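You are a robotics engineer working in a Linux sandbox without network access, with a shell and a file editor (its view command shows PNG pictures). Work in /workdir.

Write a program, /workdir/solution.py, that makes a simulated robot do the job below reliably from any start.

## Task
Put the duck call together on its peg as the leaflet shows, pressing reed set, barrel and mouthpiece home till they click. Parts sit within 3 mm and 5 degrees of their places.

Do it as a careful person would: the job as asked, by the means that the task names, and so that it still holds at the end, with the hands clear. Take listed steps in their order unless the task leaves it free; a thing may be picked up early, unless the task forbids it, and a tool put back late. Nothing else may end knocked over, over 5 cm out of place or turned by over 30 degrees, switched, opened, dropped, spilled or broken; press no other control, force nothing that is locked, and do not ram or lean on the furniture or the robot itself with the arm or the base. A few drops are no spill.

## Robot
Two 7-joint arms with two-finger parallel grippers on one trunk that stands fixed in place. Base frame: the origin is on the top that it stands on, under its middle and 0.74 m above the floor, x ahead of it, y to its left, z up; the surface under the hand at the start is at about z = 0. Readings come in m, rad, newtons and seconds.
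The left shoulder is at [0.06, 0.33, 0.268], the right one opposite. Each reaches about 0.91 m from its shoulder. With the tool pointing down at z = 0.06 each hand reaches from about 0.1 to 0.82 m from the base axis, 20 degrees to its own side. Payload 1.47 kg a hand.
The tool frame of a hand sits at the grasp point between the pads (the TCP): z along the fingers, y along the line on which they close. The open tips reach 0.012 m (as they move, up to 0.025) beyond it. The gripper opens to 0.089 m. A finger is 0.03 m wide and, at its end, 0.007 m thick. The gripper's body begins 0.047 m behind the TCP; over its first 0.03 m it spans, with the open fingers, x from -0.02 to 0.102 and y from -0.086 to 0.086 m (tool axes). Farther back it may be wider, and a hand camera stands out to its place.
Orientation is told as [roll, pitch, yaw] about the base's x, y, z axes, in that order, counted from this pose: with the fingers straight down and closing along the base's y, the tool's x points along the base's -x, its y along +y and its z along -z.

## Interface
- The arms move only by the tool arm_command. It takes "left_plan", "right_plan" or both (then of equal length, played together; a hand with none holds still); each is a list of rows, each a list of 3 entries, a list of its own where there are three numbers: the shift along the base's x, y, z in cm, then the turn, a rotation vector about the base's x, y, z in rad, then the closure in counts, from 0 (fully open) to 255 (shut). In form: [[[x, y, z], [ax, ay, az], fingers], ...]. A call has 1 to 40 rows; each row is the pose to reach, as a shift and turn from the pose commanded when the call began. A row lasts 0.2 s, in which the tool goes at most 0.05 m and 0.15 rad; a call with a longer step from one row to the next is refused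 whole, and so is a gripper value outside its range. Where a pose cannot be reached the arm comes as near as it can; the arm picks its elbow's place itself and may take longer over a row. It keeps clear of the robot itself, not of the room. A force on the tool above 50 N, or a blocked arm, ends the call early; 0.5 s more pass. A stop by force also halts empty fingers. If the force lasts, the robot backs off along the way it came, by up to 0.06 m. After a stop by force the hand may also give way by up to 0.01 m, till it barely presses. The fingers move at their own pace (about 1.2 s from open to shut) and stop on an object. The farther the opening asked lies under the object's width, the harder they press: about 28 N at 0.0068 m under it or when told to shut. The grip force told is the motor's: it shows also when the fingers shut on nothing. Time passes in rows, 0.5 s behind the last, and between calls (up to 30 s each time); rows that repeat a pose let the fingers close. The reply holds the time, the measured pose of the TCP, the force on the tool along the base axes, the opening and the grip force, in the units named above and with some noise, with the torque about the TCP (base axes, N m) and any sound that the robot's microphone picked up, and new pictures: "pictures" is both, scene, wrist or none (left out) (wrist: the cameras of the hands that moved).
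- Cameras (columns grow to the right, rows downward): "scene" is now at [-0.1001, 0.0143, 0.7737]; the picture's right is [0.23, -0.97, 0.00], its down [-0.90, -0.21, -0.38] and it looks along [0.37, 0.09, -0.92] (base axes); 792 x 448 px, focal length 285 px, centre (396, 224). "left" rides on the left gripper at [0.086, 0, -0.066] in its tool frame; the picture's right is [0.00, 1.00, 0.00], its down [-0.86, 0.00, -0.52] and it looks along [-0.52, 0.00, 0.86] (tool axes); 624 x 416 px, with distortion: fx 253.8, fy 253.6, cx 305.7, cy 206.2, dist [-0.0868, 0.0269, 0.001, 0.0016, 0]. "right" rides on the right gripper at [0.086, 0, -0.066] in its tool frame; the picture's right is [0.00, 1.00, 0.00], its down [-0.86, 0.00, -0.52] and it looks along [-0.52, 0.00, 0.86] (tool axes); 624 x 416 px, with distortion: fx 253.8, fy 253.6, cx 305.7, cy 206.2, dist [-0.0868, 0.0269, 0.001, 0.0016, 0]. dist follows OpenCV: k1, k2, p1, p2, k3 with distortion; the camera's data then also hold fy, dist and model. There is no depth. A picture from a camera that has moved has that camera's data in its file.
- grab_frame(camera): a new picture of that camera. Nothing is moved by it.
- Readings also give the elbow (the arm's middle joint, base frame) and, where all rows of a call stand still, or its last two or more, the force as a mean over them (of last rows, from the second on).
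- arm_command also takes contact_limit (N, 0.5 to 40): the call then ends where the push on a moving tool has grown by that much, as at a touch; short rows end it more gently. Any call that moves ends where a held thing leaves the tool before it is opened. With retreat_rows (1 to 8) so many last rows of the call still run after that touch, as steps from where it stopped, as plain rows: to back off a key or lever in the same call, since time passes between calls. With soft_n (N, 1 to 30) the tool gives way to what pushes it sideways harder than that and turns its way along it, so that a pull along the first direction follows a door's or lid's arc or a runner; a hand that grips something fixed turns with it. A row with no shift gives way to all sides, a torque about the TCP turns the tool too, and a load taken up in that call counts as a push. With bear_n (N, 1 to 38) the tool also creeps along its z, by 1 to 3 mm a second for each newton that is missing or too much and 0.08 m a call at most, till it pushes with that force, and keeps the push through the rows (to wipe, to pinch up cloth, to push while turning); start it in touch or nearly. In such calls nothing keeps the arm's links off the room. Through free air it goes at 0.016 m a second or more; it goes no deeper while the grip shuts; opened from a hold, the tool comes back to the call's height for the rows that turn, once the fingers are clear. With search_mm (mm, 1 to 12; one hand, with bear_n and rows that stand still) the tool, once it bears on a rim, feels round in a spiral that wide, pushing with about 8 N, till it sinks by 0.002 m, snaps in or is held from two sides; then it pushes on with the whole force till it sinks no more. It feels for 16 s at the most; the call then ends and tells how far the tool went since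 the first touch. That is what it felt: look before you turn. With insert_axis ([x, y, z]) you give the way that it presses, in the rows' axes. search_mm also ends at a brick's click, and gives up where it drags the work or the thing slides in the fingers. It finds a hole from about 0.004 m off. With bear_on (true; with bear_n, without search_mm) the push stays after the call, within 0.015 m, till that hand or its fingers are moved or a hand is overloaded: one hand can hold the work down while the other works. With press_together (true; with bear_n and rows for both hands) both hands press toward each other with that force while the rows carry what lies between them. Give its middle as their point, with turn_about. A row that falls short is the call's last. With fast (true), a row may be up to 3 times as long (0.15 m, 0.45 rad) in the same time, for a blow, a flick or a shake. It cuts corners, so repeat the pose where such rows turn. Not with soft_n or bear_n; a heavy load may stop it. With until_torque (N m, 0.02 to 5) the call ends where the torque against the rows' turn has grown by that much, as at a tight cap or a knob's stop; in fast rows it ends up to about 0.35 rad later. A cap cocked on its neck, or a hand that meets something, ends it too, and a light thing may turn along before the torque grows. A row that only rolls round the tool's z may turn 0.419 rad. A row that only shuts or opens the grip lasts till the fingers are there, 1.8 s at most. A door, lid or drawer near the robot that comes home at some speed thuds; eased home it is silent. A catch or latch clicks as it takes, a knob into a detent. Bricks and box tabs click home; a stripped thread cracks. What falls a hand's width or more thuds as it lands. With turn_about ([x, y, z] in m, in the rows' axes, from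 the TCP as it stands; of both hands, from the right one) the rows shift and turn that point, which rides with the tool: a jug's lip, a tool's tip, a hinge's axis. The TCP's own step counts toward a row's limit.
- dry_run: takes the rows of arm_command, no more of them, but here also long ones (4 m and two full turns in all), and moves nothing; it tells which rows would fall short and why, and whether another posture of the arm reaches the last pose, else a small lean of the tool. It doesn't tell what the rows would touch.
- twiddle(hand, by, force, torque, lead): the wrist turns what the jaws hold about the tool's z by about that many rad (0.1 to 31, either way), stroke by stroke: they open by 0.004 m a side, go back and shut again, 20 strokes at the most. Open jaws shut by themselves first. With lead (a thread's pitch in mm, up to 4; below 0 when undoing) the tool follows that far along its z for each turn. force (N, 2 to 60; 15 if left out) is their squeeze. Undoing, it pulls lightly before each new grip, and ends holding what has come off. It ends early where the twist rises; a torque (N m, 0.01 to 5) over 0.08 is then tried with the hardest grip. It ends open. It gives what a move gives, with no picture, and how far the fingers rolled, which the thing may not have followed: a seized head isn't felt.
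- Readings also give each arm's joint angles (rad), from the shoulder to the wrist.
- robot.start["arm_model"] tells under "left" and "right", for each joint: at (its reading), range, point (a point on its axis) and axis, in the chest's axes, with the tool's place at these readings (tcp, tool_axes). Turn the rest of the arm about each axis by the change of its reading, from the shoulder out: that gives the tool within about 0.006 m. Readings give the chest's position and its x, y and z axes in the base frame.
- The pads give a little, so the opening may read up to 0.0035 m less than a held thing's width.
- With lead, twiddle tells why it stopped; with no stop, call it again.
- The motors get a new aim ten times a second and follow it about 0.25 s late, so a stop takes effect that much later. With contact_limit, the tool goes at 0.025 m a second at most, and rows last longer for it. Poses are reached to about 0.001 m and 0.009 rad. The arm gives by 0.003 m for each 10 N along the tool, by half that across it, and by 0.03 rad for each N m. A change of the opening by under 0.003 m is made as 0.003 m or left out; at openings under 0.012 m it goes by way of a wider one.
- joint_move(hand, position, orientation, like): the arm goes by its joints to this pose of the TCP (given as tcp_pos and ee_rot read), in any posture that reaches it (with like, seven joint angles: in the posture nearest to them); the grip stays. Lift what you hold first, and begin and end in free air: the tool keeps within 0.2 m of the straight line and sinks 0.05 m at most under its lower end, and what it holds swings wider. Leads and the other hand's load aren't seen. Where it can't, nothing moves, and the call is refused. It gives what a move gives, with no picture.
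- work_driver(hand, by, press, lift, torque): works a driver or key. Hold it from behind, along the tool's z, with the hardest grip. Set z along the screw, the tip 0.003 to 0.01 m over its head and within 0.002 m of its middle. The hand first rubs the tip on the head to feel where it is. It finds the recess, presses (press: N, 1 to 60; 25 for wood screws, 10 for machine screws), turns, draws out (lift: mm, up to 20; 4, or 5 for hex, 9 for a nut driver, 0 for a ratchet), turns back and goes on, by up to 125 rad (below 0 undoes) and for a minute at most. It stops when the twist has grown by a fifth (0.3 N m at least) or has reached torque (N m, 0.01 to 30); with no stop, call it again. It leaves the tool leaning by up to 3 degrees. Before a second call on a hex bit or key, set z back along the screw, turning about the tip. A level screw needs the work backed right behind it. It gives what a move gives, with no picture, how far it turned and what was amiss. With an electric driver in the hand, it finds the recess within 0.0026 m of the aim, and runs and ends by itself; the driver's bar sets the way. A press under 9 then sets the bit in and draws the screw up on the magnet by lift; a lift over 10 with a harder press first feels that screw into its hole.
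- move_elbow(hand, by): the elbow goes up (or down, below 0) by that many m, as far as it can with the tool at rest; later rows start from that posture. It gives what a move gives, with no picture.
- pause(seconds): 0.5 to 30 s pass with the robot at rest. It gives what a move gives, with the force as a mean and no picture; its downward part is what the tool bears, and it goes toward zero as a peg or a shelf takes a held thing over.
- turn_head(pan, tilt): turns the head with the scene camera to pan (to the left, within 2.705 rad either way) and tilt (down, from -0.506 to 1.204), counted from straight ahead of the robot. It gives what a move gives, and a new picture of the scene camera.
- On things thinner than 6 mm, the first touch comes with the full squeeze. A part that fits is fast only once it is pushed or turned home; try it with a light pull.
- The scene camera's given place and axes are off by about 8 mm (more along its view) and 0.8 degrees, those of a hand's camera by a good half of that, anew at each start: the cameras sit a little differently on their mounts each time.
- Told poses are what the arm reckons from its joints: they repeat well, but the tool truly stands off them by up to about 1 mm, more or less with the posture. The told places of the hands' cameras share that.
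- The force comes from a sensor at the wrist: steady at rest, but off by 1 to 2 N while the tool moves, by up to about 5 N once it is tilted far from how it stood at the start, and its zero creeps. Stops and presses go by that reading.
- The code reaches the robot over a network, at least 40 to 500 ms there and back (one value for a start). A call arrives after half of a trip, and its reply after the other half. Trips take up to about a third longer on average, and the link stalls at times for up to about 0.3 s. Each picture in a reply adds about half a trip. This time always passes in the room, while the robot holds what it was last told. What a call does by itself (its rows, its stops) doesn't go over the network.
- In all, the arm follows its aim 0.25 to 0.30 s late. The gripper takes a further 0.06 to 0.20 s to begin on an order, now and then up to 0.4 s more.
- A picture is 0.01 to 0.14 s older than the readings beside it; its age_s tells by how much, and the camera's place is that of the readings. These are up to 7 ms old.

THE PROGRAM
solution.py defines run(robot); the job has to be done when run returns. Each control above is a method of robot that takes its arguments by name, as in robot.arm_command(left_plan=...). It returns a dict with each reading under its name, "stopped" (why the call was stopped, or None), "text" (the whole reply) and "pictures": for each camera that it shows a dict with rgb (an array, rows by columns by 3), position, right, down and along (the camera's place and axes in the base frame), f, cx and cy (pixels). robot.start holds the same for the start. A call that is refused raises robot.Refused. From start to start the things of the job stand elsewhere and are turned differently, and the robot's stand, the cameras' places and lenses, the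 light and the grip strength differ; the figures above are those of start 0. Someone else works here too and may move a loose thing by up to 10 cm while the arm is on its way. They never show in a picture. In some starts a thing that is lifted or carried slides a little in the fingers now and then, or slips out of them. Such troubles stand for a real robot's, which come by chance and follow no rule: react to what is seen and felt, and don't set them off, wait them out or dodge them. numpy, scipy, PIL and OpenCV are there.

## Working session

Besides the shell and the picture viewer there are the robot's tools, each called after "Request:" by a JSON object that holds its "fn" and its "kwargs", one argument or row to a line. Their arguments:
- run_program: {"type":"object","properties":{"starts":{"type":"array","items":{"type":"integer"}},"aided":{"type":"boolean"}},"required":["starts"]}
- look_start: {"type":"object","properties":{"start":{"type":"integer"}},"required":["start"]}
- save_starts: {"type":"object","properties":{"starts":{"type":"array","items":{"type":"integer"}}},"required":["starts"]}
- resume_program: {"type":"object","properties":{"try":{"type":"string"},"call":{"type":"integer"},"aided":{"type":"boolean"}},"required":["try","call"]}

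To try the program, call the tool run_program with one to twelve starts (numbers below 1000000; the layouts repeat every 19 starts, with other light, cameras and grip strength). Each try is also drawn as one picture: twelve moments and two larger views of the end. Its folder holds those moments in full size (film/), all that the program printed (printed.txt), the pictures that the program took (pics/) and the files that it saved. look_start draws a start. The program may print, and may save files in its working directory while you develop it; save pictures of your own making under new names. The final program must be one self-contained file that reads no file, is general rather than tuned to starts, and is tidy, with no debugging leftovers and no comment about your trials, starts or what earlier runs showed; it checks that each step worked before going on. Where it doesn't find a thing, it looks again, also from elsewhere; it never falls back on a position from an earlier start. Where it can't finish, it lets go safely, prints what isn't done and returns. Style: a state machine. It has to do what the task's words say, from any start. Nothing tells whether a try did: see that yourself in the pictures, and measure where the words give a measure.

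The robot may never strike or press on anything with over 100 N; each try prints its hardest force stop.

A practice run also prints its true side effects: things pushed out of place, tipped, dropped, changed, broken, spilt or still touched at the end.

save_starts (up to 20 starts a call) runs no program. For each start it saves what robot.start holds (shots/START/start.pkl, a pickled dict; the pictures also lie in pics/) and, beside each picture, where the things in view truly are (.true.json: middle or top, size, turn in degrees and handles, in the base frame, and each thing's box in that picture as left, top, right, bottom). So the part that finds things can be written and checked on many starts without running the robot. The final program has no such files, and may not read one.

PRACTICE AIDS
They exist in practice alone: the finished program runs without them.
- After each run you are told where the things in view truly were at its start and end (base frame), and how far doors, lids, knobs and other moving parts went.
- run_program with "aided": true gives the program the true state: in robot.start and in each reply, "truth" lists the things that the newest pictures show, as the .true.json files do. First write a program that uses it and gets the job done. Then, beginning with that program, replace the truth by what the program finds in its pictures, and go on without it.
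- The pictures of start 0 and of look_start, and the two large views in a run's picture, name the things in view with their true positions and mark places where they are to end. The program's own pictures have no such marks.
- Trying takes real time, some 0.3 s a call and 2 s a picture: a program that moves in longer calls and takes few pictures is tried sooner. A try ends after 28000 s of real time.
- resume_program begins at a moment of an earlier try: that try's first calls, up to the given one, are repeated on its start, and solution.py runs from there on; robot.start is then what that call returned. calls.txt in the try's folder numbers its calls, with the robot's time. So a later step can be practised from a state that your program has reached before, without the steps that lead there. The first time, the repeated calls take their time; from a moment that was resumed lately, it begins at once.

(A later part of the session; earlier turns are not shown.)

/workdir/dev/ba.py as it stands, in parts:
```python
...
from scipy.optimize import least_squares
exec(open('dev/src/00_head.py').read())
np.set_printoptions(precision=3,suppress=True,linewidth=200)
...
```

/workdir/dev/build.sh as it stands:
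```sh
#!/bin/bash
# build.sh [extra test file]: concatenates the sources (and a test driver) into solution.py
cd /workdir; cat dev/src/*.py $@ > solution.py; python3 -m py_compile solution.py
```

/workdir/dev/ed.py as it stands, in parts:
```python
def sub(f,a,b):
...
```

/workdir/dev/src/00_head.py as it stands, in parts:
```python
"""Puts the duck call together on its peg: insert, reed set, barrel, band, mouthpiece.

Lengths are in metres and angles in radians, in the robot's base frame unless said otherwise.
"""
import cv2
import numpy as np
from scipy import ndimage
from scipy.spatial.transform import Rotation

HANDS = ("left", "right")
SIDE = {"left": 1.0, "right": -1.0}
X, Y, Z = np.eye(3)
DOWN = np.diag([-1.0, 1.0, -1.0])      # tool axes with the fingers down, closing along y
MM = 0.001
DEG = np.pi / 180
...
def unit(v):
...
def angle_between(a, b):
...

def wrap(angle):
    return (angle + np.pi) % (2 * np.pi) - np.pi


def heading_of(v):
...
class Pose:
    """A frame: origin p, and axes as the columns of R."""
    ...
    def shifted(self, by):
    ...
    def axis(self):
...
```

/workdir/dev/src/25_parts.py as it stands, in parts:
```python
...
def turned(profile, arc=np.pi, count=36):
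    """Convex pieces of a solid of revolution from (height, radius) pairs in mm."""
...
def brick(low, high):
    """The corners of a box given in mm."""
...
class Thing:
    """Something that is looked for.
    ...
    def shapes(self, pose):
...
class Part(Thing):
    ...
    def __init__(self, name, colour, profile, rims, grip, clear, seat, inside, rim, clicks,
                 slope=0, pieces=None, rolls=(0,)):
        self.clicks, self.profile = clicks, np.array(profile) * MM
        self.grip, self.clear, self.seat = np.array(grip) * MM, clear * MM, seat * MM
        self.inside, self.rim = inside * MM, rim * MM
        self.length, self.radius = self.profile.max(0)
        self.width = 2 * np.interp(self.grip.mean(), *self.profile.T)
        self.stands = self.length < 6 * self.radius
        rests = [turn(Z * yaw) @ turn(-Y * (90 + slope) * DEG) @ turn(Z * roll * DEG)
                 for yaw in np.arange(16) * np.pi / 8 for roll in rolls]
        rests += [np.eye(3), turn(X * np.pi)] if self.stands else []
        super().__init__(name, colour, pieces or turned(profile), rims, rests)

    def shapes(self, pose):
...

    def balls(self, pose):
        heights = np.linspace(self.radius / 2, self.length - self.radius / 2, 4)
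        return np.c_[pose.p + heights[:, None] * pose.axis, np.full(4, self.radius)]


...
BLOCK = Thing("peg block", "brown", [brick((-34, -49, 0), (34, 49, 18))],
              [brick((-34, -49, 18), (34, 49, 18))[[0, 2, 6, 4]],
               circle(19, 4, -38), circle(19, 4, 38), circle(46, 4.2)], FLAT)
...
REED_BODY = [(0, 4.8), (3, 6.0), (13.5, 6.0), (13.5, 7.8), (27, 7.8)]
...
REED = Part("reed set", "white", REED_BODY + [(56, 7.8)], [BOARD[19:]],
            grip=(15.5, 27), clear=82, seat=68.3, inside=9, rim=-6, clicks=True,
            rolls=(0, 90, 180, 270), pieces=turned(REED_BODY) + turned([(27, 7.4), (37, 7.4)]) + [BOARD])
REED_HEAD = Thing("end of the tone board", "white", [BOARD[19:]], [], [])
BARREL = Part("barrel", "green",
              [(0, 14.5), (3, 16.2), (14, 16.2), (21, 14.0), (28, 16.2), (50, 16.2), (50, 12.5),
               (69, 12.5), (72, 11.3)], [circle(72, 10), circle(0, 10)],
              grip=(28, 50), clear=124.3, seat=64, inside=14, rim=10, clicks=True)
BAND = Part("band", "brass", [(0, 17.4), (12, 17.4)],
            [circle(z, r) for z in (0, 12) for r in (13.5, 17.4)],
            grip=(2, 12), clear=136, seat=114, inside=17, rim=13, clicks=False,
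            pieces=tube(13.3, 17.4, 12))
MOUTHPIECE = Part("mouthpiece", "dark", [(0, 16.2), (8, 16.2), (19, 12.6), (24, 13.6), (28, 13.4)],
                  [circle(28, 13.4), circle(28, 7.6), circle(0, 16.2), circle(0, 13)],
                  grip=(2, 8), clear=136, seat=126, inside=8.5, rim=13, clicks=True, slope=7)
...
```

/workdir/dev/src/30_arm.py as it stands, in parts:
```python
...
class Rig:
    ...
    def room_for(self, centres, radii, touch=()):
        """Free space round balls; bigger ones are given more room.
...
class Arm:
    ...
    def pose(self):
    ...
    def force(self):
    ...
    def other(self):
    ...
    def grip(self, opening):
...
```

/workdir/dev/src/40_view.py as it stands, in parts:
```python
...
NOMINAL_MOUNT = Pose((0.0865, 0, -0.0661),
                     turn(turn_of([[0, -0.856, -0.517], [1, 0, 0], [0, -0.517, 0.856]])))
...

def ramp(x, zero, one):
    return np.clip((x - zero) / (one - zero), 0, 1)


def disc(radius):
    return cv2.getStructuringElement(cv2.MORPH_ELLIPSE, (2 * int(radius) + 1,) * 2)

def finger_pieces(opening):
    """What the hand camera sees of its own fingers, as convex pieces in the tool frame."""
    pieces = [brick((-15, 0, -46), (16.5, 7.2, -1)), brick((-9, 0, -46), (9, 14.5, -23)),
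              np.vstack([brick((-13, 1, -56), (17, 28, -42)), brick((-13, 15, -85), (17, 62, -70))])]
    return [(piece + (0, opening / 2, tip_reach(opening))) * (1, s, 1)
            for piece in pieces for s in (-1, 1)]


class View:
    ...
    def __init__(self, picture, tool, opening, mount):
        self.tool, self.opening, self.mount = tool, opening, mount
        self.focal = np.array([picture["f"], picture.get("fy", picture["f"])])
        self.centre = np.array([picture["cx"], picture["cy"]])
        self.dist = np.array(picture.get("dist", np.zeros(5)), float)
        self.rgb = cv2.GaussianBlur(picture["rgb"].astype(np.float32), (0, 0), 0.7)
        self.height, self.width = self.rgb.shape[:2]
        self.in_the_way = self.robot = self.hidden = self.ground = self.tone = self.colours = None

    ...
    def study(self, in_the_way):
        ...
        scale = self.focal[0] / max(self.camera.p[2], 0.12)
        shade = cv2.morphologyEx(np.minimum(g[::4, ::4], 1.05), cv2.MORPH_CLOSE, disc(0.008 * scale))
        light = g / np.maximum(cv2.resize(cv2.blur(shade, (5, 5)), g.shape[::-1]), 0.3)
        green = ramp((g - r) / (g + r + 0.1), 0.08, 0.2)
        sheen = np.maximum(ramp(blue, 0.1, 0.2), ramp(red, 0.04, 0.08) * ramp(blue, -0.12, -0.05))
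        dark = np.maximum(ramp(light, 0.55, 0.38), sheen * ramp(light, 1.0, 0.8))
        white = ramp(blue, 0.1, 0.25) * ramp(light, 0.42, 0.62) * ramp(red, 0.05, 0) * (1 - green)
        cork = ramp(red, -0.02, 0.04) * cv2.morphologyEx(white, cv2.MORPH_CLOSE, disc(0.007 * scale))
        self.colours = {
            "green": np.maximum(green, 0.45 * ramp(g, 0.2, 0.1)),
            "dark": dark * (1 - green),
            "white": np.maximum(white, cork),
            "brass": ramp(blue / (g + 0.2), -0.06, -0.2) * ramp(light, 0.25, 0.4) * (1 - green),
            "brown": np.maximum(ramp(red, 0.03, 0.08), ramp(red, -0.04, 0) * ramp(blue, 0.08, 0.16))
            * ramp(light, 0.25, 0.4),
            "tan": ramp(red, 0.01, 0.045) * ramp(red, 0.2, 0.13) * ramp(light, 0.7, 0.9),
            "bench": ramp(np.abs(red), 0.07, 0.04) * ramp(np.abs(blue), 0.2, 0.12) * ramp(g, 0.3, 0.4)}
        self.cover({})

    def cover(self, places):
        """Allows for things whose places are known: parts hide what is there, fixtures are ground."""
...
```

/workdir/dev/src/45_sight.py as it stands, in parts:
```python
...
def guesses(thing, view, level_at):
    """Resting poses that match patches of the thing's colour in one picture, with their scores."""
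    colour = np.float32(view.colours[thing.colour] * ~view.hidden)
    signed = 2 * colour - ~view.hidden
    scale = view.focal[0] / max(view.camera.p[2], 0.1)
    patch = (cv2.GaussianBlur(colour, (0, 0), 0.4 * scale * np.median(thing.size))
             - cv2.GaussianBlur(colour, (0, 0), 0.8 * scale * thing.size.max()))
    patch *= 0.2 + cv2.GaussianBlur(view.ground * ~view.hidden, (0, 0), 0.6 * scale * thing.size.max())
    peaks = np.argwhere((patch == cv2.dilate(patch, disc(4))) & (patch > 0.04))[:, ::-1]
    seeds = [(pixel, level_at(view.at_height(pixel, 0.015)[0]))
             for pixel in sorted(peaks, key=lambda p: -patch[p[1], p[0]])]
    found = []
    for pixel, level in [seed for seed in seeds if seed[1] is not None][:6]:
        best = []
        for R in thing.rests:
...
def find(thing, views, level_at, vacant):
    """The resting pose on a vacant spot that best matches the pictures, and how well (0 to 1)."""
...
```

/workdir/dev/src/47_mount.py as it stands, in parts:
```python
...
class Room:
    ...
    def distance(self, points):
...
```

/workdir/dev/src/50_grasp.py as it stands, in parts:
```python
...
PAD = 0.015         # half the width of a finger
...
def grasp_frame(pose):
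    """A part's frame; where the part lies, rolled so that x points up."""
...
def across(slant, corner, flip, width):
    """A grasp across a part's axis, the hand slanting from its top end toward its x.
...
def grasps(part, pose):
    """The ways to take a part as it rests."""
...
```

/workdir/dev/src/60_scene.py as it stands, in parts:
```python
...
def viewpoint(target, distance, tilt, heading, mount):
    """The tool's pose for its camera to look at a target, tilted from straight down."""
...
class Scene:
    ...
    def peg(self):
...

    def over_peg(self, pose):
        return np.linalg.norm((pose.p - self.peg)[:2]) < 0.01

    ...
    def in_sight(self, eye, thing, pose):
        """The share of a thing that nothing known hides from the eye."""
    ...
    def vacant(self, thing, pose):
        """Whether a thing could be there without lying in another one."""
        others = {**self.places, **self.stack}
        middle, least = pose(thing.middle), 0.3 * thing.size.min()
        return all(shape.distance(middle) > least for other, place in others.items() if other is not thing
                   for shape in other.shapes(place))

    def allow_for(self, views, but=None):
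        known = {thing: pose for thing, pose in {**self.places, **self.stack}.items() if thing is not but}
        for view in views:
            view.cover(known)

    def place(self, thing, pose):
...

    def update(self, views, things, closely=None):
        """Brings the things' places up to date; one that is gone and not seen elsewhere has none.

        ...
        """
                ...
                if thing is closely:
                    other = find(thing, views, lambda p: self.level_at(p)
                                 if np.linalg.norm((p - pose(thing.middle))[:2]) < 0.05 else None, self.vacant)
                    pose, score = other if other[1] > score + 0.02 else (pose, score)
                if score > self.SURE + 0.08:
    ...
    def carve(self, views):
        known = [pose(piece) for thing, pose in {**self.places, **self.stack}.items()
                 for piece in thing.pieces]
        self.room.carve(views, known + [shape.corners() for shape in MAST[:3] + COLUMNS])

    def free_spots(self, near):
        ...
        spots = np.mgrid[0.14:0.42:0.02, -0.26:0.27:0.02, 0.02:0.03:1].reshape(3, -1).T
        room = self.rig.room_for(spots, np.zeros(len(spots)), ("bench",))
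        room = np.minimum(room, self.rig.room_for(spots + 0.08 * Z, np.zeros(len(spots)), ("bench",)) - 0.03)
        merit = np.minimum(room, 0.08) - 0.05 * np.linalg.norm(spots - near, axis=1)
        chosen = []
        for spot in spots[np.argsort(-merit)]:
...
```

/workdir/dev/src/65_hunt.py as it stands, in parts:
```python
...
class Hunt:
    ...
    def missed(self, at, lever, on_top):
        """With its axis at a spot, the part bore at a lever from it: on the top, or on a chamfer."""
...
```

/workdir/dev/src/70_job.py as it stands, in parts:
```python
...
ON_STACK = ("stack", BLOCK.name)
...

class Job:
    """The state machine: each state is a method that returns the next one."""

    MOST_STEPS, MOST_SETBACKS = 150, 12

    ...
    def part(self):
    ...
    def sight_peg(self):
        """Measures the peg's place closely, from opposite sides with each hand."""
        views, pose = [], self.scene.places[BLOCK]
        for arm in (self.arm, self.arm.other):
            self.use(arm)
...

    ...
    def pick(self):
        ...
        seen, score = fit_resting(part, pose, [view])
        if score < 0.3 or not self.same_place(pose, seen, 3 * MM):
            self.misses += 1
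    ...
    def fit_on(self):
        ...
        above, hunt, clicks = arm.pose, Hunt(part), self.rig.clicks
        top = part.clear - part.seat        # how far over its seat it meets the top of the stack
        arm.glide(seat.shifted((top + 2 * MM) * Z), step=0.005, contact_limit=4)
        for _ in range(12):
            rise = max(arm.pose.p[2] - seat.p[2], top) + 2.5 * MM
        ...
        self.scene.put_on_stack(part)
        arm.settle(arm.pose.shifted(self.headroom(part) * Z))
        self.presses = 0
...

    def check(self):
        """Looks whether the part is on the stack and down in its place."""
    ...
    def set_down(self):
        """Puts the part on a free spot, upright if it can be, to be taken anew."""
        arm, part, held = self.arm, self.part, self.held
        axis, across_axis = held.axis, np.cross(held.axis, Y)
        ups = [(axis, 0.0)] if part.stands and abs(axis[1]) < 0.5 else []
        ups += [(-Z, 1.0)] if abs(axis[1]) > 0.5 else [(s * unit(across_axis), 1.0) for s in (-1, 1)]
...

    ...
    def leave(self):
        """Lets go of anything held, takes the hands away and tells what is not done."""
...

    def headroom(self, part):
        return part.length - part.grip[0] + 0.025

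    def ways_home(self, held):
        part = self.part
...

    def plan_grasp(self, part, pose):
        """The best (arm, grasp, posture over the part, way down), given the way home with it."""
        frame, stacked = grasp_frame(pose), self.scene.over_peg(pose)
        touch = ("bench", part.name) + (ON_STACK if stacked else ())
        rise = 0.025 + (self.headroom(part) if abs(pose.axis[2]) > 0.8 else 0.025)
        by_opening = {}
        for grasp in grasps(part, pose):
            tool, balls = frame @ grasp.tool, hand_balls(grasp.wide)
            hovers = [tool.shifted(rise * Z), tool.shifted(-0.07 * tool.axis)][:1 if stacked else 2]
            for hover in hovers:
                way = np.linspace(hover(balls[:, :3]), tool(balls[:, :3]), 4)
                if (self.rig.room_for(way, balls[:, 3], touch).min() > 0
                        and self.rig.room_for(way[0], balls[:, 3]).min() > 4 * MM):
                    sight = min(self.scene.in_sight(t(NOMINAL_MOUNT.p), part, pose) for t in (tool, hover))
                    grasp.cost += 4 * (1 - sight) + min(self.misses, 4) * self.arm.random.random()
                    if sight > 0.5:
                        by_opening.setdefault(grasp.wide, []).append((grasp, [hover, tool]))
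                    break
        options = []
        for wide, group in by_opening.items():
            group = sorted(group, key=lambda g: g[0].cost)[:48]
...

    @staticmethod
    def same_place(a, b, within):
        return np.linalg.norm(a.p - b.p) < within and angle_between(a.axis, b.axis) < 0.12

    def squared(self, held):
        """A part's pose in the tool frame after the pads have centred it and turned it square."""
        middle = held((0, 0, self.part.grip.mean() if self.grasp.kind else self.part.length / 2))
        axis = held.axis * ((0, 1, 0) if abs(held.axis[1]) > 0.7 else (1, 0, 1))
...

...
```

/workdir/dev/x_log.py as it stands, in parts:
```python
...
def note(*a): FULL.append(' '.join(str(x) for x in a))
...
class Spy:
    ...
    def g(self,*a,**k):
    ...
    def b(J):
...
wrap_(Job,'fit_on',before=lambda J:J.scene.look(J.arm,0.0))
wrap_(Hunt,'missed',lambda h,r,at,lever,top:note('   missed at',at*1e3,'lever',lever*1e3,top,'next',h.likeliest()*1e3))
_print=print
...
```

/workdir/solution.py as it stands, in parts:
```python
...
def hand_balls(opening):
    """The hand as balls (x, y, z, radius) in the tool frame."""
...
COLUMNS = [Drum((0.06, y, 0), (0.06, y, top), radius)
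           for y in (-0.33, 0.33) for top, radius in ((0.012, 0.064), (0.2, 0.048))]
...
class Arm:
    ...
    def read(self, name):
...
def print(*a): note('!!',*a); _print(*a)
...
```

```bash
cd /workdir/dev && python3 tilts.py 028 2>&1 | cut -c1-260 | head -40; python3 hops.py 028 | cut -c1-200; python3 brief.py 028 | cut -c1-420 | head -60
```

```text
028_start22 ins z51 t0 yaw1 yaw-91 bar z101 t1(1.0) P bar z100 t0 ban z120 t0 mou z140 t0 P
028_start40 ins z51 t0 yaw86 yaw-90 bar z101 t1(1.1) P bar z100 t0 ban z120 t0 mou z140 t2(1.3) P mou z140 t0
028_start44 ins z51 t0 yaw-180 yaw-91 bar z101 t0 P bar z100 t0 ban z120 t0 mou z141 t1(0.5) P mou z140 t0
028_start45 ins z51 t0 yaw30 yaw-89 bar z100 t0 P ban z120 t0 mou z140 t1(0.5) P mou z140 t0
insert 1(0,32s) 1(0,31s) 1(0,33s) 1(0,28s)
reed 1*(-0,30s) 3*(-1,57s) 2*(0,45s) 1*(1,31s)
barrel 1*(1,53s) 1*(1,50s) 1*(1,56s) 1*(1,45s)
band 2(0,42s) 3(-0,51s) 2(-1,44s) 1(-0,29s)
mouthpiece 1*(0,43s) 1*(0,42s) 1*(1,38s) 1*(-1,45s)
028_start22
  inse: g(0, 1)/51 pickL #12 d[-0. -0.4 -0.5] 0deg w 29.6 fit_on #13 on[0.3 0.6 -1.4]t1.8 s0.77 e[-1.7 -1.4 -1.9]
  reed: g(80, 1)/38 pickL #16 d[-0.3 -0.2 0.6] 0deg w 15.5 fit_on *snap #17 on[-0.1 0. -1.]t0.2 s0.53 e[-0.2 -0.5 -0.7] align #19 on[0. 0.2 -1.3]t0.2 s0.61 e[0. -0.3 -1.] align #21 on[0.1 0. -0.5]t0.1 s0.63 e[0. -0.4 -0.2]
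  barr: g(80, -1)/54 pickR #24 d[0.2 0.1 0.1] 1deg w 33.6 fit_on *snap #25 on[1.2 1.1 3.1]t1.0 s0.83 e[0.6 1.4 2.1] #26 on[0.1 1. 1.4]t1.3 s0.77 e[-0.9 0.7 0.4] press #27 on[0.8 0.5 1.3]t1.2 s0.74 e[-0.4 0.8 1.3]
  band: g(0, 1)/57 pickR #30 d[-0.5 -0.2 -0.2] 0deg w 33.6 fit_on #31 on[0.4 -0.3 -0.9]t0.5 s0.81 e[-0.6 -0.7 -0.9]
  mout: g(0, 1)/54 pickR #34 d[-0.5 0.5 0.1] 0deg w 33.2 fit_on *snap #35 on[1.5 -1.2 2.1]t0.8 s0.84 e[0.6 -1.6 2.1] press #36 on[1.7 -0. 1.1]t0.6 s0.84 e[0.7 -0.3 1.1]
  : leave <!! The duck call is together.>
028_start40
  inse: g(0, 1)/51 pickL #12 d[1.4 0.2 0.2] 0deg w 29.6 fit_on #13 on[0.7 0.9 0.2]t0.1 s0.69 e[0.7 0.7 -0.3]
  reed: g(80, -1)/24 pickR #16 d[-0.6 -0.1 -0.7] 4deg w 15.6 fit_on *snap #17 on[-0.2 0.3 3.7]t0.9 s0.3 e[-0.4 1.5 4.] #18 on[-0. -0.2 -1.2]t0.7 s0.59 e[-0. 0.2 -0.9] align #20 on[-0.1 -0.3 -1.4]t0.7 s0.7 e[-0.1 0.2 -1.1] align #22 on[0.1 0.2 -1.6]t0.5 s0.65 e[0.1 -0.7 -1.3]
  barr: g(80, -1)/54 pickR #25 d[-0.4 -0.2 0.1] 1deg w 33.5 fit_on *snap #26 on[-0.1 -0.9 0.9]t1.1 s0.73 e[-0.8 -0.8 -0.1] press #27 on[-0. -1. -0.3]t0.9 s0.74 e[-0.2 -0.7 -0.3]
  band: g(0, 1)/57 pickR <STOP joint_move stopped (right hand): the held thing left the tool; th> <!! carry: a move was stopped: stopped (right hand): the held thing lef> recover g(0, 1)/57 pickR <STOP arm_command stopped in row 4 (right hand): the held thing left th> <!! pick: a move was stopped: stopped in row 4 (right hand): the held t> recover g(0, 1)/57 pickR <STOP arm_command stopped in row 4 (right hand): the 
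  mout: g(0, 1)/54 pickL #43 d[1.6 0.9 0.3] 0deg w 33.5 fit_on *snap #44 on[0.4 0.6 0.4]t1.3 s0.85 e[1.3 1.1 0.4] press #45 on[0.2 0.2 -0.3]t0.3 s0.84 e[0.2 -0. -0.3]
  : leave <!! The duck call is together.>
028_start44
  inse: g(0, 1)/51 pickR #12 d[-0.1 -0.3 -0.1] 0deg w 28.4 fit_on #13 on[-0. 0.4 -1.4]t1.8 s0.72 e[-0.3 -1. -1.9]
  reed: gNone/38 pickR set_down g(80, -1)/38 pickR #19 d[0.2 -0.3 1.8] 4deg w 15.6 fit_on *snap #20 on[0.3 -0. -0.1]t0.8 s0.51 e[-0.1 -0.6 0.2] align #22 on[0.2 -0.1 0.5]t0.8 s0.54 e[-0.3 -0.7 0.8] align #24 on[0.3 0.2 0.5]t0.6 s0.58 e[0.7 -0. 0.8]
  barr: g(80, -1)/54 pickR #27 d[0.5 -0.5 0.8] 0deg w 33.6 fit_on *snap #28 on[1.5 1.1 4.7]t1.2 s0.77 e[1.4 0.8 3.7] #29 on[0.5 0.2 2.]t0.1 s0.75 e[-0.4 -0.3 1.] press #30 on[0.4 1. 2.]t0.8 s0.75 e[-0.4 1.1 2.]
  band: g(0, 1)/57 pickL #33 d[-1.1 0.2 -0.3] 0deg w 34.0 fit_on #34 on[0.2 0. -1.8]t0.8 s0.8 e[-0.6 -1.5 -1.8]
  mout: g(48, 1)/40 pickR #37 d[0.5 0. -0.] 0deg w 32.0 fit_on *snap #38 on[-1.5 -1. 3.1]t0.5 s0.86 e[-2.4 -1.3 2.1] #39 on[0.2 0.3 1.]t0.3 s0.78 e[-0.6 -0.1 0.] press #40 on[-0.8 0.6 1.9]t0.2 s0.86 e[-1.6 0.3 1.9]
  : leave <!! The duck call is together.>
028_start45
  inse: g(0, 1)/51 pickL #12 d[-0.4 -0.2 0.3] 0deg w 29.7 fit_on #13 on[-0. 1.1 -0.8]t0.6 s0.68 e[0.1 0.4 -1.3]
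  reed: g(80, 1)/38 pickR #16 d[0.4 -0.2 1.6] 0deg w 15.7 fit_on *snap #17 on[0. -0.1 -0.2]t0.3 s0.77 e[-0.7 0.5 0.1] align #19 on[0. 0.1 -0.9]t0.3 s0.71 e[-0.7 0.8 -0.6] align #21 on[0.3 0.1 -1.2]t0.6 s0.61 e[-0.3 -0.2 -0.9]
  barr: g(75, -1)/54 pickR #24 d[-0.7 0.7 0.6] 0deg w 33.6 fit_on *snap #25 on[0.4 1. 0.6]t0.6 s0.72 e[-0.8 1.4 0.6] press #26 on[0.1 0.4 1.3]t1.3 s0.75 e[-0.4 0.7 1.3]
  band: g(0, 1)/57 pickL #29 d[0.1 0.9 0.] 0deg w 33.9 fit_on #30 on[0.3 0.7 -1.8]t0.9 s0.8 e[-0.6 1.5 -1.8]
  mout: g(0, 1)/54 pickL #33 d[0. -0.1 0.] 0deg w 32.8 fit_on *snap #34 on[0.4 -0.8 0.8]t0.5 s0.82 e[-0.4 -1.2 0.8] press #35 on[0.6 -0.6 0.2]t0.4 s0.82 e[-0.2 -0.9 0.2]
  : leave <!! The duck call is together.>
```

View /workdir/runs/028_start44/film.png

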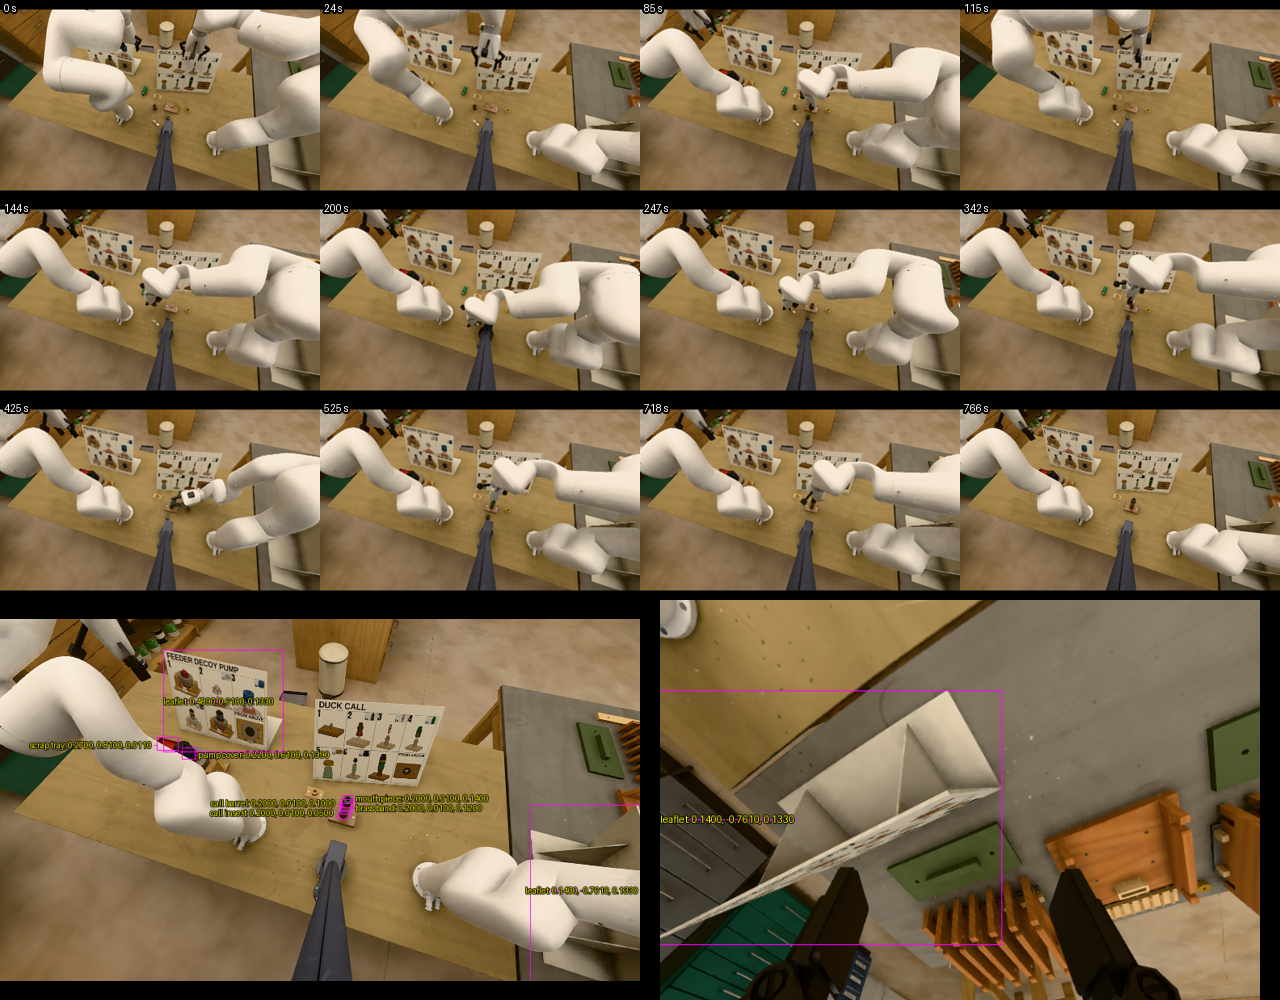

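```bash
cd /workdir; cp -r dev/src dev/src_028; sh dev/build.sh; awk 'length>100 {print FILENAME": "FNR": "length": "$0}' dev/src/*.py | sed 's#dev/src/##'; python3 - <<'E'
import ast,re,collections
s=open('/workdir/solution.py').read(); t=ast.parse(s)
names=collections.Counter(re.findall(r'[A-Za-z_][A-Za-z_0-9]*',s))
for n in ast.walk(t):
    if isinstance(n,(ast.FunctionDef,ast.ClassDef)) and names[n.name]<2: print('unused def',n.name)
    if isinstance(n,ast.Name) and isinstance(n.ctx,ast.Store) and names[n.id]<2: print('unused name',n.id,n.lineno)
    if isinstance(n,ast.Attribute) and isinstance(n.ctx,ast.Store) and names[n.attr]<2: print('unused attr',n.attr,n.lineno)
for f in ast.walk(t):
    if isinstance(f,ast.FunctionDef):
        st={n.id for n in ast.walk(f) if isinstance(n,ast.Name) and isinstance(n.ctx,ast.Store)}|{a.arg for a in f.args.args}
        ld={n.id for n in ast.walk(f) if isinstance(n,ast.Name) and isinstance(n.ctx,ast.Load)}
        if st-ld-{'_','self'}: print(f.name,st-ld-{'_','self'})
E
```

```text
25_parts.py: 38: 102:         self.name, self.colour, self.pieces, self.rims, self.rests = name, colour, pieces, rims, rests
25_parts.py: 83: 102: SOCKET = Thing("socket", "tan", [brick((-22, -34, 0), (22, 34, 5))] + turned([(5, 12.7), (20, 12.7)]),
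25_parts.py: 94: 105:             rolls=(0, 90, 180, 270), pieces=turned(REED_BODY) + turned([(27, 7.4), (37, 7.4)]) + [BOARD])
30_arm.py: 27: 104:             near = np.minimum(near, shape.distance(centres) - 0.012 * (shape in COLUMNS) * (1 - exempt))
40_view.py: 21: 101:               np.vstack([brick((-13, 1, -56), (17, 28, -42)), brick((-13, 15, -85), (17, 62, -70))])]
40_view.py: 105: 101:         shade = cv2.morphologyEx(np.minimum(g[::4, ::4], 1.05), cv2.MORPH_CLOSE, disc(0.008 * scale))
40_view.py: 111: 101:         cork = ramp(red, -0.02, 0.04) * cv2.morphologyEx(white, cv2.MORPH_CLOSE, disc(0.007 * scale))
40_view.py: 120: 103:             "bench": ramp(np.abs(red), 0.07, 0.04) * ramp(np.abs(blue), 0.2, 0.12) * ramp(g, 0.3, 0.4)}
40_view.py: 124: 102:         """Allows for things whose places are known: parts hide what is there, fixtures are ground."""
40_view.py: 200: 101:     """Points evenly spaced in the picture round a closed line in the camera's frame; their sides."""
40_view.py: 209: 101:     """Points (in the thing's frame) on its rims and outer edge, and their normals in the picture."""
45_sight.py: 75: 103:     patch *= 0.2 + cv2.GaussianBlur(view.ground * ~view.hidden, (0, 0), 0.6 * scale * thing.size.max())
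47_mount.py: 6: 101: FINGER_EDGES = [((8.1, 58.1, -24), (8.2, 58.0, -13), 14), ((16.09, 51.16, -1), (16.09, 51.13, 8), 8),
47_mount.py: 79: 106:         return ndimage.map_coordinates(self.field, at, order=1, mode="nearest").reshape(points.shape[:-1])
50_grasp.py: 49: 102:                 tool = across(slant, (min(PAD, 2 * MM / np.tan(slant + 1e-6)), low), flip, part.width)
50_grasp.py: 67: 107:                     found += [(end @ tool, 2 * part.radius, 1 + 5 * abs(share - 0.5) + np.cos(slant), None)
60_scene.py: 87: 106:         return all(shape.distance(middle) > least for other, place in others.items() if other is not thing
60_scene.py: 91: 106:         known = {thing: pose for thing, pose in {**self.places, **self.stack}.items() if thing is not but}
60_scene.py: 112: 111:                                  if np.linalg.norm((p - pose(thing.middle))[:2]) < 0.05 else None, self.vacant)
60_scene.py: 164: 109:         room = np.minimum(room, self.rig.room_for(spots + 0.08 * Z, np.zeros(len(spots)), ("bench",)) - 0.03)
65_hunt.py: 6: 101:     """The odds of where a part's fit lies round the spot aimed at, learnt from touches that miss."""
65_hunt.py: 14: 101:         """With its axis at a spot, the part bore at a lever from it: on the top, or on a chamfer."""
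65_hunt.py: 17: 103:         apart = ramp(np.linalg.norm(way, axis=2), *np.array((0.7, 1.7) if on_top else (0.1, 0.7)) * MM)
65_hunt.py: 18: 102:         self.odds = ndimage.gaussian_filter(self.odds * apart * (0.03 + np.exp(-wrong ** 2 / 2)), 0.7)
70_job.py: 79: 103:                 self.look_from([viewpoint(pose((0, 0, 0.03)), 0.19, 20 * DEG, heading + off, arm.mount)
70_job.py: 118: 101:         return self.pick if self.same_place(pose, self.scene.places[part], 4 * MM) else self.approach
70_job.py: 189: 114:             self.feel_down(seat.p[2] - 1.5 * MM, 1.8 if part in (BAND, MOUTHPIECE) else 3.5)    # these tip easily
70_job.py: 195: 105:             hunt.missed(off[:2], np.cross(Z, torque)[:2] / max(arm.force[2], 2), off[2] > top - 1.5 * MM)
70_job.py: 217: 104:         home = self.clicked and self.is_down(part, pose, 2) if part.clicks else self.is_down(part, pose)
70_job.py: 218: 103:         if not home or part in (BARREL, MOUTHPIECE) and not self.presses:       # these can click askew
70_job.py: 250: 102:         """Turns the reed set till its reed faces the robot square to the block, as on the leaflet."""
70_job.py: 265: 104:         if abs(wrap(heading_of(pose.R[:, 0]) - facing)) > 0.5:      # it is measured from its round side
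70_job.py: 293: 101:         ups += [(-Z, 1.0)] if abs(axis[1]) > 0.5 else [(s * unit(across_axis), 1.0) for s in (-1, 1)]
70_job.py: 331: 102:         return self.align if self.part is BARREL and not self.turned and self.turns < 6 else self.seek
70_job.py: 371: 107:                     sight = min(self.scene.in_sight(t(NOMINAL_MOUNT.p), part, pose) for t in (tool, hover))
70_job.py: 429: 101:         """The part's pose on the stack, or None. Unless plainly home, it is seen from more sides."""
unused def __matmul__
unused def __call__
```

```bash
cd /workdir/dev && python3 - <<'E'
from ed import sub
import glob
sub('00_head.py','''"""Puts the duck call together on its peg: insert, reed set, barrel, band, mouthpiece.

Lengths are in metres and angles in radians, in the robot's base frame unless said otherwise.
"""''','''"""Puts the duck call together on its peg: insert, reed set, barrel, band, mouthpiece.

The hand cameras find the things by fitting their outlines. The state machine (class Job) runs

    survey -> sight_peg -> seek -> approach -> pick -> carry -> fit_on -> check -> seek ...

with press (till a part has clicked and sits square) and align (the reed set's turn) after check.
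A part that cannot be taken goes to inspect, one that is held badly to set_down. Any setback leads
to recover, and the job ends in leave.

Lengths are in metres and angles in radians, in the robot's base frame unless said otherwise.
"""''')
sub('00_head.py','''def wrap(angle):''','''def ramp(x, zero, one):
    return np.clip((x - zero) / (one - zero), 0, 1)


def wrap(angle):''')
sub('40_view.py','''def ramp(x, zero, one):
    return np.clip((x - zero) / (one - zero), 0, 1)


''','')
sub('25_parts.py','''        self.name, self.colour, self.pieces, self.rims, self.rests = name, colour, pieces, rims, rests
''','''        self.name, self.colour = name, colour
        self.pieces, self.rims, self.rests = pieces, rims, rests
''')
sub('25_parts.py','''SOCKET = Thing("socket", "tan", [brick((-22, -34, 0), (22, 34, 5))] + turned([(5, 12.7), (20, 12.7)]),
''','''SOCKET = Thing("socket", "tan",
               [brick((-22, -34, 0), (22, 34, 5))] + turned([(5, 12.7), (20, 12.7)]),
''')
sub('25_parts.py','''rim=-6, clicks=True,
            rolls=(0, 90, 180, 270), pieces=turned(REED_BODY)''','''rim=-6, clicks=True,
            rolls=(0, 90, 180, 270),
            pieces=turned(REED_BODY)''')
sub('30_arm.py','''            near = np.minimum(near, shape.distance(centres) - 0.012 * (shape in COLUMNS) * (1 - exempt))
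''','''            berth = 0.012 * (shape in COLUMNS) * (1 - exempt)
            near = np.minimum(near, shape.distance(centres) - berth)
''')
sub('40_view.py','''    pieces = [brick((-15, 0, -46), (16.5, 7.2, -1)), brick((-9, 0, -46), (9, 14.5, -23)),
              np.vstack([brick((-13, 1, -56), (17, 28, -42)), brick((-13, 15, -85), (17, 62, -70))])]
''','''    link = np.vstack([brick((-13, 1, -56), (17, 28, -42)), brick((-13, 15, -85), (17, 62, -70))])
    pieces = [brick((-15, 0, -46), (16.5, 7.2, -1)), brick((-9, 0, -46), (9, 14.5, -23)), link]
''')
sub('40_view.py','''        shade = cv2.morphologyEx(np.minimum(g[::4, ::4], 1.05), cv2.MORPH_CLOSE, disc(0.008 * scale))
''','''        shade = closed(np.minimum(g[::4, ::4], 1.05), 0.008 * scale)
''')
sub('40_view.py','''cv2.morphologyEx(white, cv2.MORPH_CLOSE, disc(0.007 * scale))''','''closed(white, 0.007 * scale)''')
sub('40_view.py','''def finger_pieces(opening):''','''def closed(image, radius):
    return cv2.morphologyEx(image, cv2.MORPH_CLOSE, disc(radius))


def blurred(image, sigma):
    return cv2.GaussianBlur(image, (0, 0), sigma)


def finger_pieces(opening):''')
sub('40_view.py','''cv2.GaussianBlur(picture["rgb"].astype(np.float32), (0, 0), 0.7)''','''blurred(picture["rgb"].astype(np.float32), 0.7)''')
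sub('40_view.py','''        self.colours = {
''','''        brown = np.maximum(ramp(red, 0.03, 0.08), ramp(red, -0.04, 0) * ramp(blue, 0.08, 0.16))
        plain = ramp(np.abs(red), 0.07, 0.04) * ramp(np.abs(blue), 0.2, 0.12)
        self.colours = {
''')
sub('40_view.py','''            "brown": np.maximum(ramp(red, 0.03, 0.08), ramp(red, -0.04, 0) * ramp(blue, 0.08, 0.16))
            * ramp(light, 0.25, 0.4),
''','''            "brown": brown * ramp(light, 0.25, 0.4),
''')
sub('40_view.py','''"bench": ramp(np.abs(red), 0.07, 0.04) * ramp(np.abs(blue), 0.2, 0.12) * ramp(g, 0.3, 0.4)}''','''"bench": plain * ramp(g, 0.3, 0.4)}''')
sub('40_view.py','''"""Allows for things whose places are known: parts hide what is there, fixtures are ground."""''','''"""Allows for things in known places: parts hide what is there, fixtures are ground."""''')
sub('40_view.py','''"""Points evenly spaced in the picture round a closed line in the camera's frame; their sides."""''','''"""Points round a closed line in the camera's frame, evenly spaced as seen, with their sides."""''')
sub('40_view.py','''"""Points (in the thing's frame) on its rims and outer edge, and their normals in the picture."""''','''"""Points (in the thing's frame) on its rims and outer edge; their normals in the picture."""''')
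sub('45_sight.py','''    patch = (cv2.GaussianBlur(colour, (0, 0), 0.4 * scale * np.median(thing.size))
             - cv2.GaussianBlur(colour, (0, 0), 0.8 * scale * thing.size.max()))
    patch *= 0.2 + cv2.GaussianBlur(view.ground * ~view.hidden, (0, 0), 0.6 * scale * thing.size.max())
''','''    breadth, length = scale * np.median(thing.size), scale * thing.size.max()
    patch = blurred(colour, 0.4 * breadth) - blurred(colour, 0.8 * length)
    patch *= 0.2 + blurred(view.ground * ~view.hidden, 0.6 * length)
''')
sub('47_mount.py','''FINGER_EDGES = [((8.1, 58.1, -24), (8.2, 58.0, -13), 14), ((16.09, 51.16, -1), (16.09, 51.13, 8), 8),
''','''FINGER_EDGES = [((8.1, 58.1, -24), (8.2, 58.0, -13), 14),
                ((16.09, 51.16, -1), (16.09, 51.13, 8), 8),
''')
sub('47_mount.py','''        return ndimage.map_coordinates(self.field, at, order=1, mode="nearest").reshape(points.shape[:-1])
''','''        values = ndimage.map_coordinates(self.field, at, order=1, mode="nearest")
        return values.reshape(points.shape[:-1])
''')
sub('50_grasp.py','''                tool = across(slant, (min(PAD, 2 * MM / np.tan(slant + 1e-6)), low), flip, part.width)
''','''                x = min(PAD, 2 * MM / np.tan(slant + 1e-6))
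                tool = across(slant, (x, low), flip, part.width)
''')
sub('50_grasp.py','''                    found += [(end @ tool, 2 * part.radius, 1 + 5 * abs(share - 0.5) + np.cos(slant), None)
                              for end in (Pose(), over)]
''','''                    cost = 1 + 5 * abs(share - 0.5) + np.cos(slant)
                    found += [(end @ tool, 2 * part.radius, cost, None) for end in (Pose(), over)]
''')
sub('60_scene.py','''    def over_peg(self, pose):''','''    def known(self, but=None):
        """The poses of all things whose places are known, loose or on the peg."""
        poses = {**self.places, **self.stack}
        return {thing: pose for thing, pose in poses.items() if thing is not but}

    def over_peg(self, pose):''')
sub('60_scene.py','''        others = {**self.places, **self.stack}
        middle, least = pose(thing.middle), 0.3 * thing.size.min()
        return all(shape.distance(middle) > least for other, place in others.items() if other is not thing
                   for shape in other.shapes(place))
''','''        middle, least = pose(thing.middle), 0.3 * thing.size.min()
        return all(shape.distance(middle) > least for other, place in self.known(but=thing).items()
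                   for shape in other.shapes(place))
''')
sub('60_scene.py','''        known = {thing: pose for thing, pose in {**self.places, **self.stack}.items() if thing is not but}
        for view in views:
            view.cover(known)
''','''        for view in views:
            view.cover(self.known(but))
''')
sub('60_scene.py','''                    other = find(thing, views, lambda p: self.level_at(p)
                                 if np.linalg.norm((p - pose(thing.middle))[:2]) < 0.05 else None, self.vacant)
''','''                    other = self.find_near(thing, views, pose(thing.middle))
''')
sub('60_scene.py','''    def update(self, views, things, closely=None):''','''    def find_near(self, thing, views, spot):
        def level_at(point):
            return self.level_at(point) if np.linalg.norm((point - spot)[:2]) < 0.05 else None

        return find(thing, views, level_at, self.vacant)

    def update(self, views, things, closely=None):''')
sub('60_scene.py','''        known = [pose(piece) for thing, pose in {**self.places, **self.stack}.items()
                 for piece in thing.pieces]
''','''        known = [pose(piece) for thing, pose in self.known().items() for piece in thing.pieces]
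''')
sub('60_scene.py','''        room = self.rig.room_for(spots, np.zeros(len(spots)), ("bench",))
        room = np.minimum(room, self.rig.room_for(spots + 0.08 * Z, np.zeros(len(spots)), ("bench",)) - 0.03)
        merit = np.minimum(room, 0.08) - 0.05 * np.linalg.norm(spots - near, axis=1)
''','''        low, high = (self.rig.room_for(spots + rise * Z, np.zeros(len(spots)), ("bench",))
                     for rise in (0, 0.08))
        room = np.minimum(low, high - 0.03)
        merit = np.minimum(room, 0.08) - 0.05 * np.linalg.norm(spots - near, axis=1)
''')
sub('65_hunt.py','''"""The odds of where a part's fit lies round the spot aimed at, learnt from touches that miss."""''','''"""The odds of where a part's fit lies round the spot aimed at, from the touches that miss."""''')
sub('65_hunt.py','''"""With its axis at a spot, the part bore at a lever from it: on the top, or on a chamfer."""''','''"""With its axis at a spot, the part bore at a lever from it: on top, or on a chamfer."""''')
sub('65_hunt.py','''        apart = ramp(np.linalg.norm(way, axis=2), *np.array((0.7, 1.7) if on_top else (0.1, 0.7)) * MM)
        self.odds = ndimage.gaussian_filter(self.odds * apart * (0.03 + np.exp(-wrong ** 2 / 2)), 0.7)
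''','''        apart = ramp(np.linalg.norm(way, axis=2) / MM, *((0.7, 1.7) if on_top else (0.1, 0.7)))
        likelihood = apart * (0.03 + np.exp(-wrong ** 2 / 2))
        self.odds = ndimage.gaussian_filter(self.odds * likelihood, 0.7)
''')
sub('70_job.py','MOST_STEPS, MOST_SETBACKS = 150, 12','MOST_STEPS, MOST_SETBACKS = 300, 30')
sub('70_job.py','''        views, pose = [], self.scene.places[BLOCK]
''','''        views, peg = [], self.scene.peg + 0.03 * Z
''')
sub('70_job.py','''viewpoint(pose((0, 0, 0.03)), 0.19''','''viewpoint(peg, 0.19''')
sub('70_job.py','''        return self.pick if self.same_place(pose, self.scene.places[part], 4 * MM) else self.approach
''','''        return self.pick if same_place(pose, self.scene.places[part], 4 * MM) else self.approach
''')
sub('70_job.py','not self.same_place(pose, seen','not same_place(pose, seen')
sub('70_job.py','''    @staticmethod
    def same_place(a, b, within):
        return np.linalg.norm(a.p - b.p) < within and angle_between(a.axis, b.axis) < 0.12

''','')
sub('70_job.py','''    @staticmethod
    def is_down(part, pose, leeway=1):
        return (pose.p[2] - part.seat < leeway * 2.5 * MM
                and angle_between(pose.axis, Z) < leeway * 4 * DEG)

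''','')
sub('70_job.py','''class Job:
''','''def same_place(a, b, within):
    return np.linalg.norm(a.p - b.p) < within and angle_between(a.axis, b.axis) < 0.12


class Job:
''')
sub('25_parts.py','''    def balls(self, pose):
        heights''','''    def is_down(self, pose, leeway=1):
        """Whether it stands square at the height of its seat."""
        return (pose.p[2] - self.seat < leeway * 2.5 * MM
                and angle_between(pose.axis, Z) < leeway * 4 * DEG)

    def balls(self, pose):
        heights''')
sub('25_parts.py','''        self.stands = self.length < 6 * self.radius
''','''        self.stands = self.length < 6 * self.radius
        self.headroom = self.length - self.grip[0] + 0.025      # rise that takes the fingers off it
''')
sub('70_job.py','''    def headroom(self, part):
        return part.length - part.grip[0] + 0.025

''','')
s=open('src/70_job.py').read().replace('self.headroom(part)','part.headroom').replace('self.is_down(part, pose','part.is_down(pose'); open('src/70_job.py','w').write(s)
sub('70_job.py','''        if not home or part in (BARREL, MOUTHPIECE) and not self.presses:       # these can click askew
''','''        may_sit_askew = part in (BARREL, MOUTHPIECE) and not self.presses
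        if not home or may_sit_askew:
''')
sub('70_job.py','''        top = part.clear - part.seat        # how far over its seat it meets the top of the stack
''','''        top = part.clear - part.seat        # how far over its seat it meets the top of the stack
        touch = 1.8 if part in (BAND, MOUTHPIECE) else 3.5      # the short parts tip easily
''')
sub('70_job.py','''1.8 if part in (BAND, MOUTHPIECE) else 3.5)    # these tip easily''','touch)')
sub('70_job.py','''            hunt.missed(off[:2], np.cross(Z, torque)[:2] / max(arm.force[2], 2), off[2] > top - 1.5 * MM)
''','''            lever = np.cross(Z, torque)[:2] / max(arm.force[2], 2)
            hunt.missed(off[:2], lever, on_top=off[2] > top - 1.5 * MM)
''')
sub('70_job.py','''"""Turns the reed set till its reed faces the robot square to the block, as on the leaflet."""''','''"""Turns the reed set till its reed faces the robot, square to the block (see the leaflet)."""'''.replace(' (see the leaflet)',''))
sub('70_job.py','''        if abs(wrap(heading_of(pose.R[:, 0]) - facing)) > 0.5:      # it is measured from its round side
            return self.align
''','''        if abs(wrap(heading_of(pose.R[:, 0]) - facing)) > 0.5:
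            return self.align       # its turn is told well only from its round side
''')
sub('70_job.py','''        axis, across_axis = held.axis, np.cross(held.axis, Y)
''','''        axis, side = held.axis, np.cross(held.axis, Y)
''')
sub('70_job.py','s * unit(across_axis)','s * unit(side)')
sub('70_job.py','''        return self.align if self.part is BARREL and not self.turned and self.turns < 6 else self.seek
''','''        if self.part is BARREL and not self.turned and self.turns < 6:
            return self.align
        return self.seek
''')
sub('70_job.py','''"""The part's pose on the stack, or None. Unless plainly home, it is seen from more sides."""''','''"""The part's pose on the stack, or None; unless plainly home, it is seen from all round."""''')
sub('70_job.py','''    def plan_grasp(self, part, pose):
        """The best (arm, grasp, posture over the part, way down), given the way home with it."""
        frame, stacked = grasp_frame(pose), self.scene.over_peg(pose)
        touch = ("bench", part.name) + (ON_STACK if stacked else ())
        rise = 0.025 + (part.headroom if abs(pose.axis[2]) > 0.8 else 0.025)
        by_opening = {}
        for grasp in grasps(part, pose):
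            tool, balls = frame @ grasp.tool, hand_balls(grasp.wide)
            hovers = [tool.shifted(rise * Z), tool.shifted(-0.07 * tool.axis)][:1 if stacked else 2]
            for hover in hovers:
                way = np.linspace(hover(balls[:, :3]), tool(balls[:, :3]), 4)
                if (self.rig.room_for(way, balls[:, 3], touch).min() > 0
                        and self.rig.room_for(way[0], balls[:, 3]).min() > 4 * MM):
                    sight = min(self.scene.in_sight(t(NOMINAL_MOUNT.p), part, pose) for t in (tool, hover))
                    grasp.cost += 4 * (1 - sight) + min(self.misses, 4) * self.arm.random.random()
                    if sight > 0.5:
                        by_opening.setdefault(grasp.wide, []).append((grasp, [hover, tool]))
                    break
        options = []
''','''    def way_in(self, part, pose, grasp, touch):
        """A way to a grasp on which the hand is free: from above, else along the fingers."""
        tool, balls = grasp_frame(pose) @ grasp.tool, hand_balls(grasp.wide)
        rise = 0.025 + (part.headroom if abs(pose.axis[2]) > 0.8 else 0.025)
        hovers = [tool.shifted(rise * Z)]
        hovers += [] if self.scene.over_peg(pose) else [tool.shifted(-0.07 * tool.axis)]
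        for hover in hovers:
            centres = np.linspace(hover(balls[:, :3]), tool(balls[:, :3]), 4)
            if (self.rig.room_for(centres, balls[:, 3], touch).min() > 0
                    and self.rig.room_for(centres[0], balls[:, 3]).min() > 4 * MM):
                return [hover, tool]
        return None

    def plan_grasp(self, part, pose):
        """The best (arm, grasp, posture over the part, way in), given the way home with it."""
        touch = ("bench", part.name) + (ON_STACK if self.scene.over_peg(pose) else ())
        by_opening = {}
        for grasp in grasps(part, pose):
            way = self.way_in(part, pose, grasp, touch)
            if way is not None:
                sight = min(self.scene.in_sight(tool(NOMINAL_MOUNT.p), part, pose) for tool in way)
                grasp.cost += 4 * (1 - sight) + min(self.misses, 4) * self.arm.random.random()
                if sight > 0.5:
                    by_opening.setdefault(grasp.wide, []).append((grasp, way))
        options = []
''')
sub('x_log.py',"lambda h,r,at,lever,top:note('   missed at',at*1e3,'lever',lever*1e3,top,","lambda h,r,at,lever:note('   missed at',at*1e3,'lever',lever*1e3,")
for i,f in enumerate(sorted(glob.glob('src/*.py'))):
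    s=open(f).read().strip('\n')+'\n'
    open(f,'w').write(('\n\n' if i else '')+s)
E
cd /workdir; sh dev/build.sh; awk 'length>100 {print FNR": "length": "$0}' solution.py; grep -n -B3 -A3 '^# ------' solution.py | head -60; grep -n "is_down" solution.py; grep -rn "headroom\|same_place\|is_down" dev/*.py | head
```

```text
24-HEADINGS = np.arange(12) * np.pi / 6
25-
26-
27:# ---------------------------------------------------------------- geometry
28-
29-def turn(vector):
30-    """Rotation matrix of a rotation vector."""
--
91-        return self.R[:, 2]
92-
93-
94:# ---------------------------------------------------------------- arm model
95-
96-OPEN = 0.0888
97-
--
198-        return np.minimum(q - self.low, self.high - q).min(-1)
199-
200-
201:# ---------------------------------------------------------------- obstacles
202-
203-class Box:
204-    def __init__(self, pose, low, high):
--
245-COLUMNS += [Box(Pose((0, y, 0)), (-0.045, -0.028, 0), (0.02, 0.028, 0.06)) for y in (-0.33, 0.33)]
246-
247-
248:# ---------------------------------------------------------------- the things on the bench
249-
250-def turned(profile, arc=np.pi, count=36):
251-    """Convex pieces of a solid of revolution from (height, radius) pairs in mm."""
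--
361-PARTS = (INSERT, REED, BARREL, BAND, MOUTHPIECE)
362-
363-
364:# ---------------------------------------------------------------- moving an arm
365-
366-class Setback(Exception):
367-    """A step did not work; the state machine decides what to do about it."""
--
662-                      **{self.hand + "_plan": [[[0, 0, 0], [0, 0, 0], self.closure]] * 2})
663-
664-
665:# ---------------------------------------------------------------- pictures
666-
667-NOMINAL_MOUNT = Pose((0.0865, 0, -0.0661),
668-                     turn(turn_of([[0, -0.856, -0.517], [1, 0, 0], [0, -0.517, 0.856]])))
--
892-    return to_camera.inverse()(points), np.c_[along[:, 1], -along[:, 0]]
893-
894-
895:# ---------------------------------------------------------------- finding things
896-
897-def nudged(pose, frame, x):
898-    """The pose after a shift x[:3] and a turn x[3:] along and about the frame's axes."""
--
1024-    return best
1025-
1026-
1027:# ---------------------------------------------------------------- where a camera sits on its hand
320:    def is_down(self, pose, leeway=1):
1604:        home = self.clicked and part.is_down(pose, 2) if part.clicks else part.is_down(pose)
1823:            if score > 0.5 and part.is_down(pose):
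```

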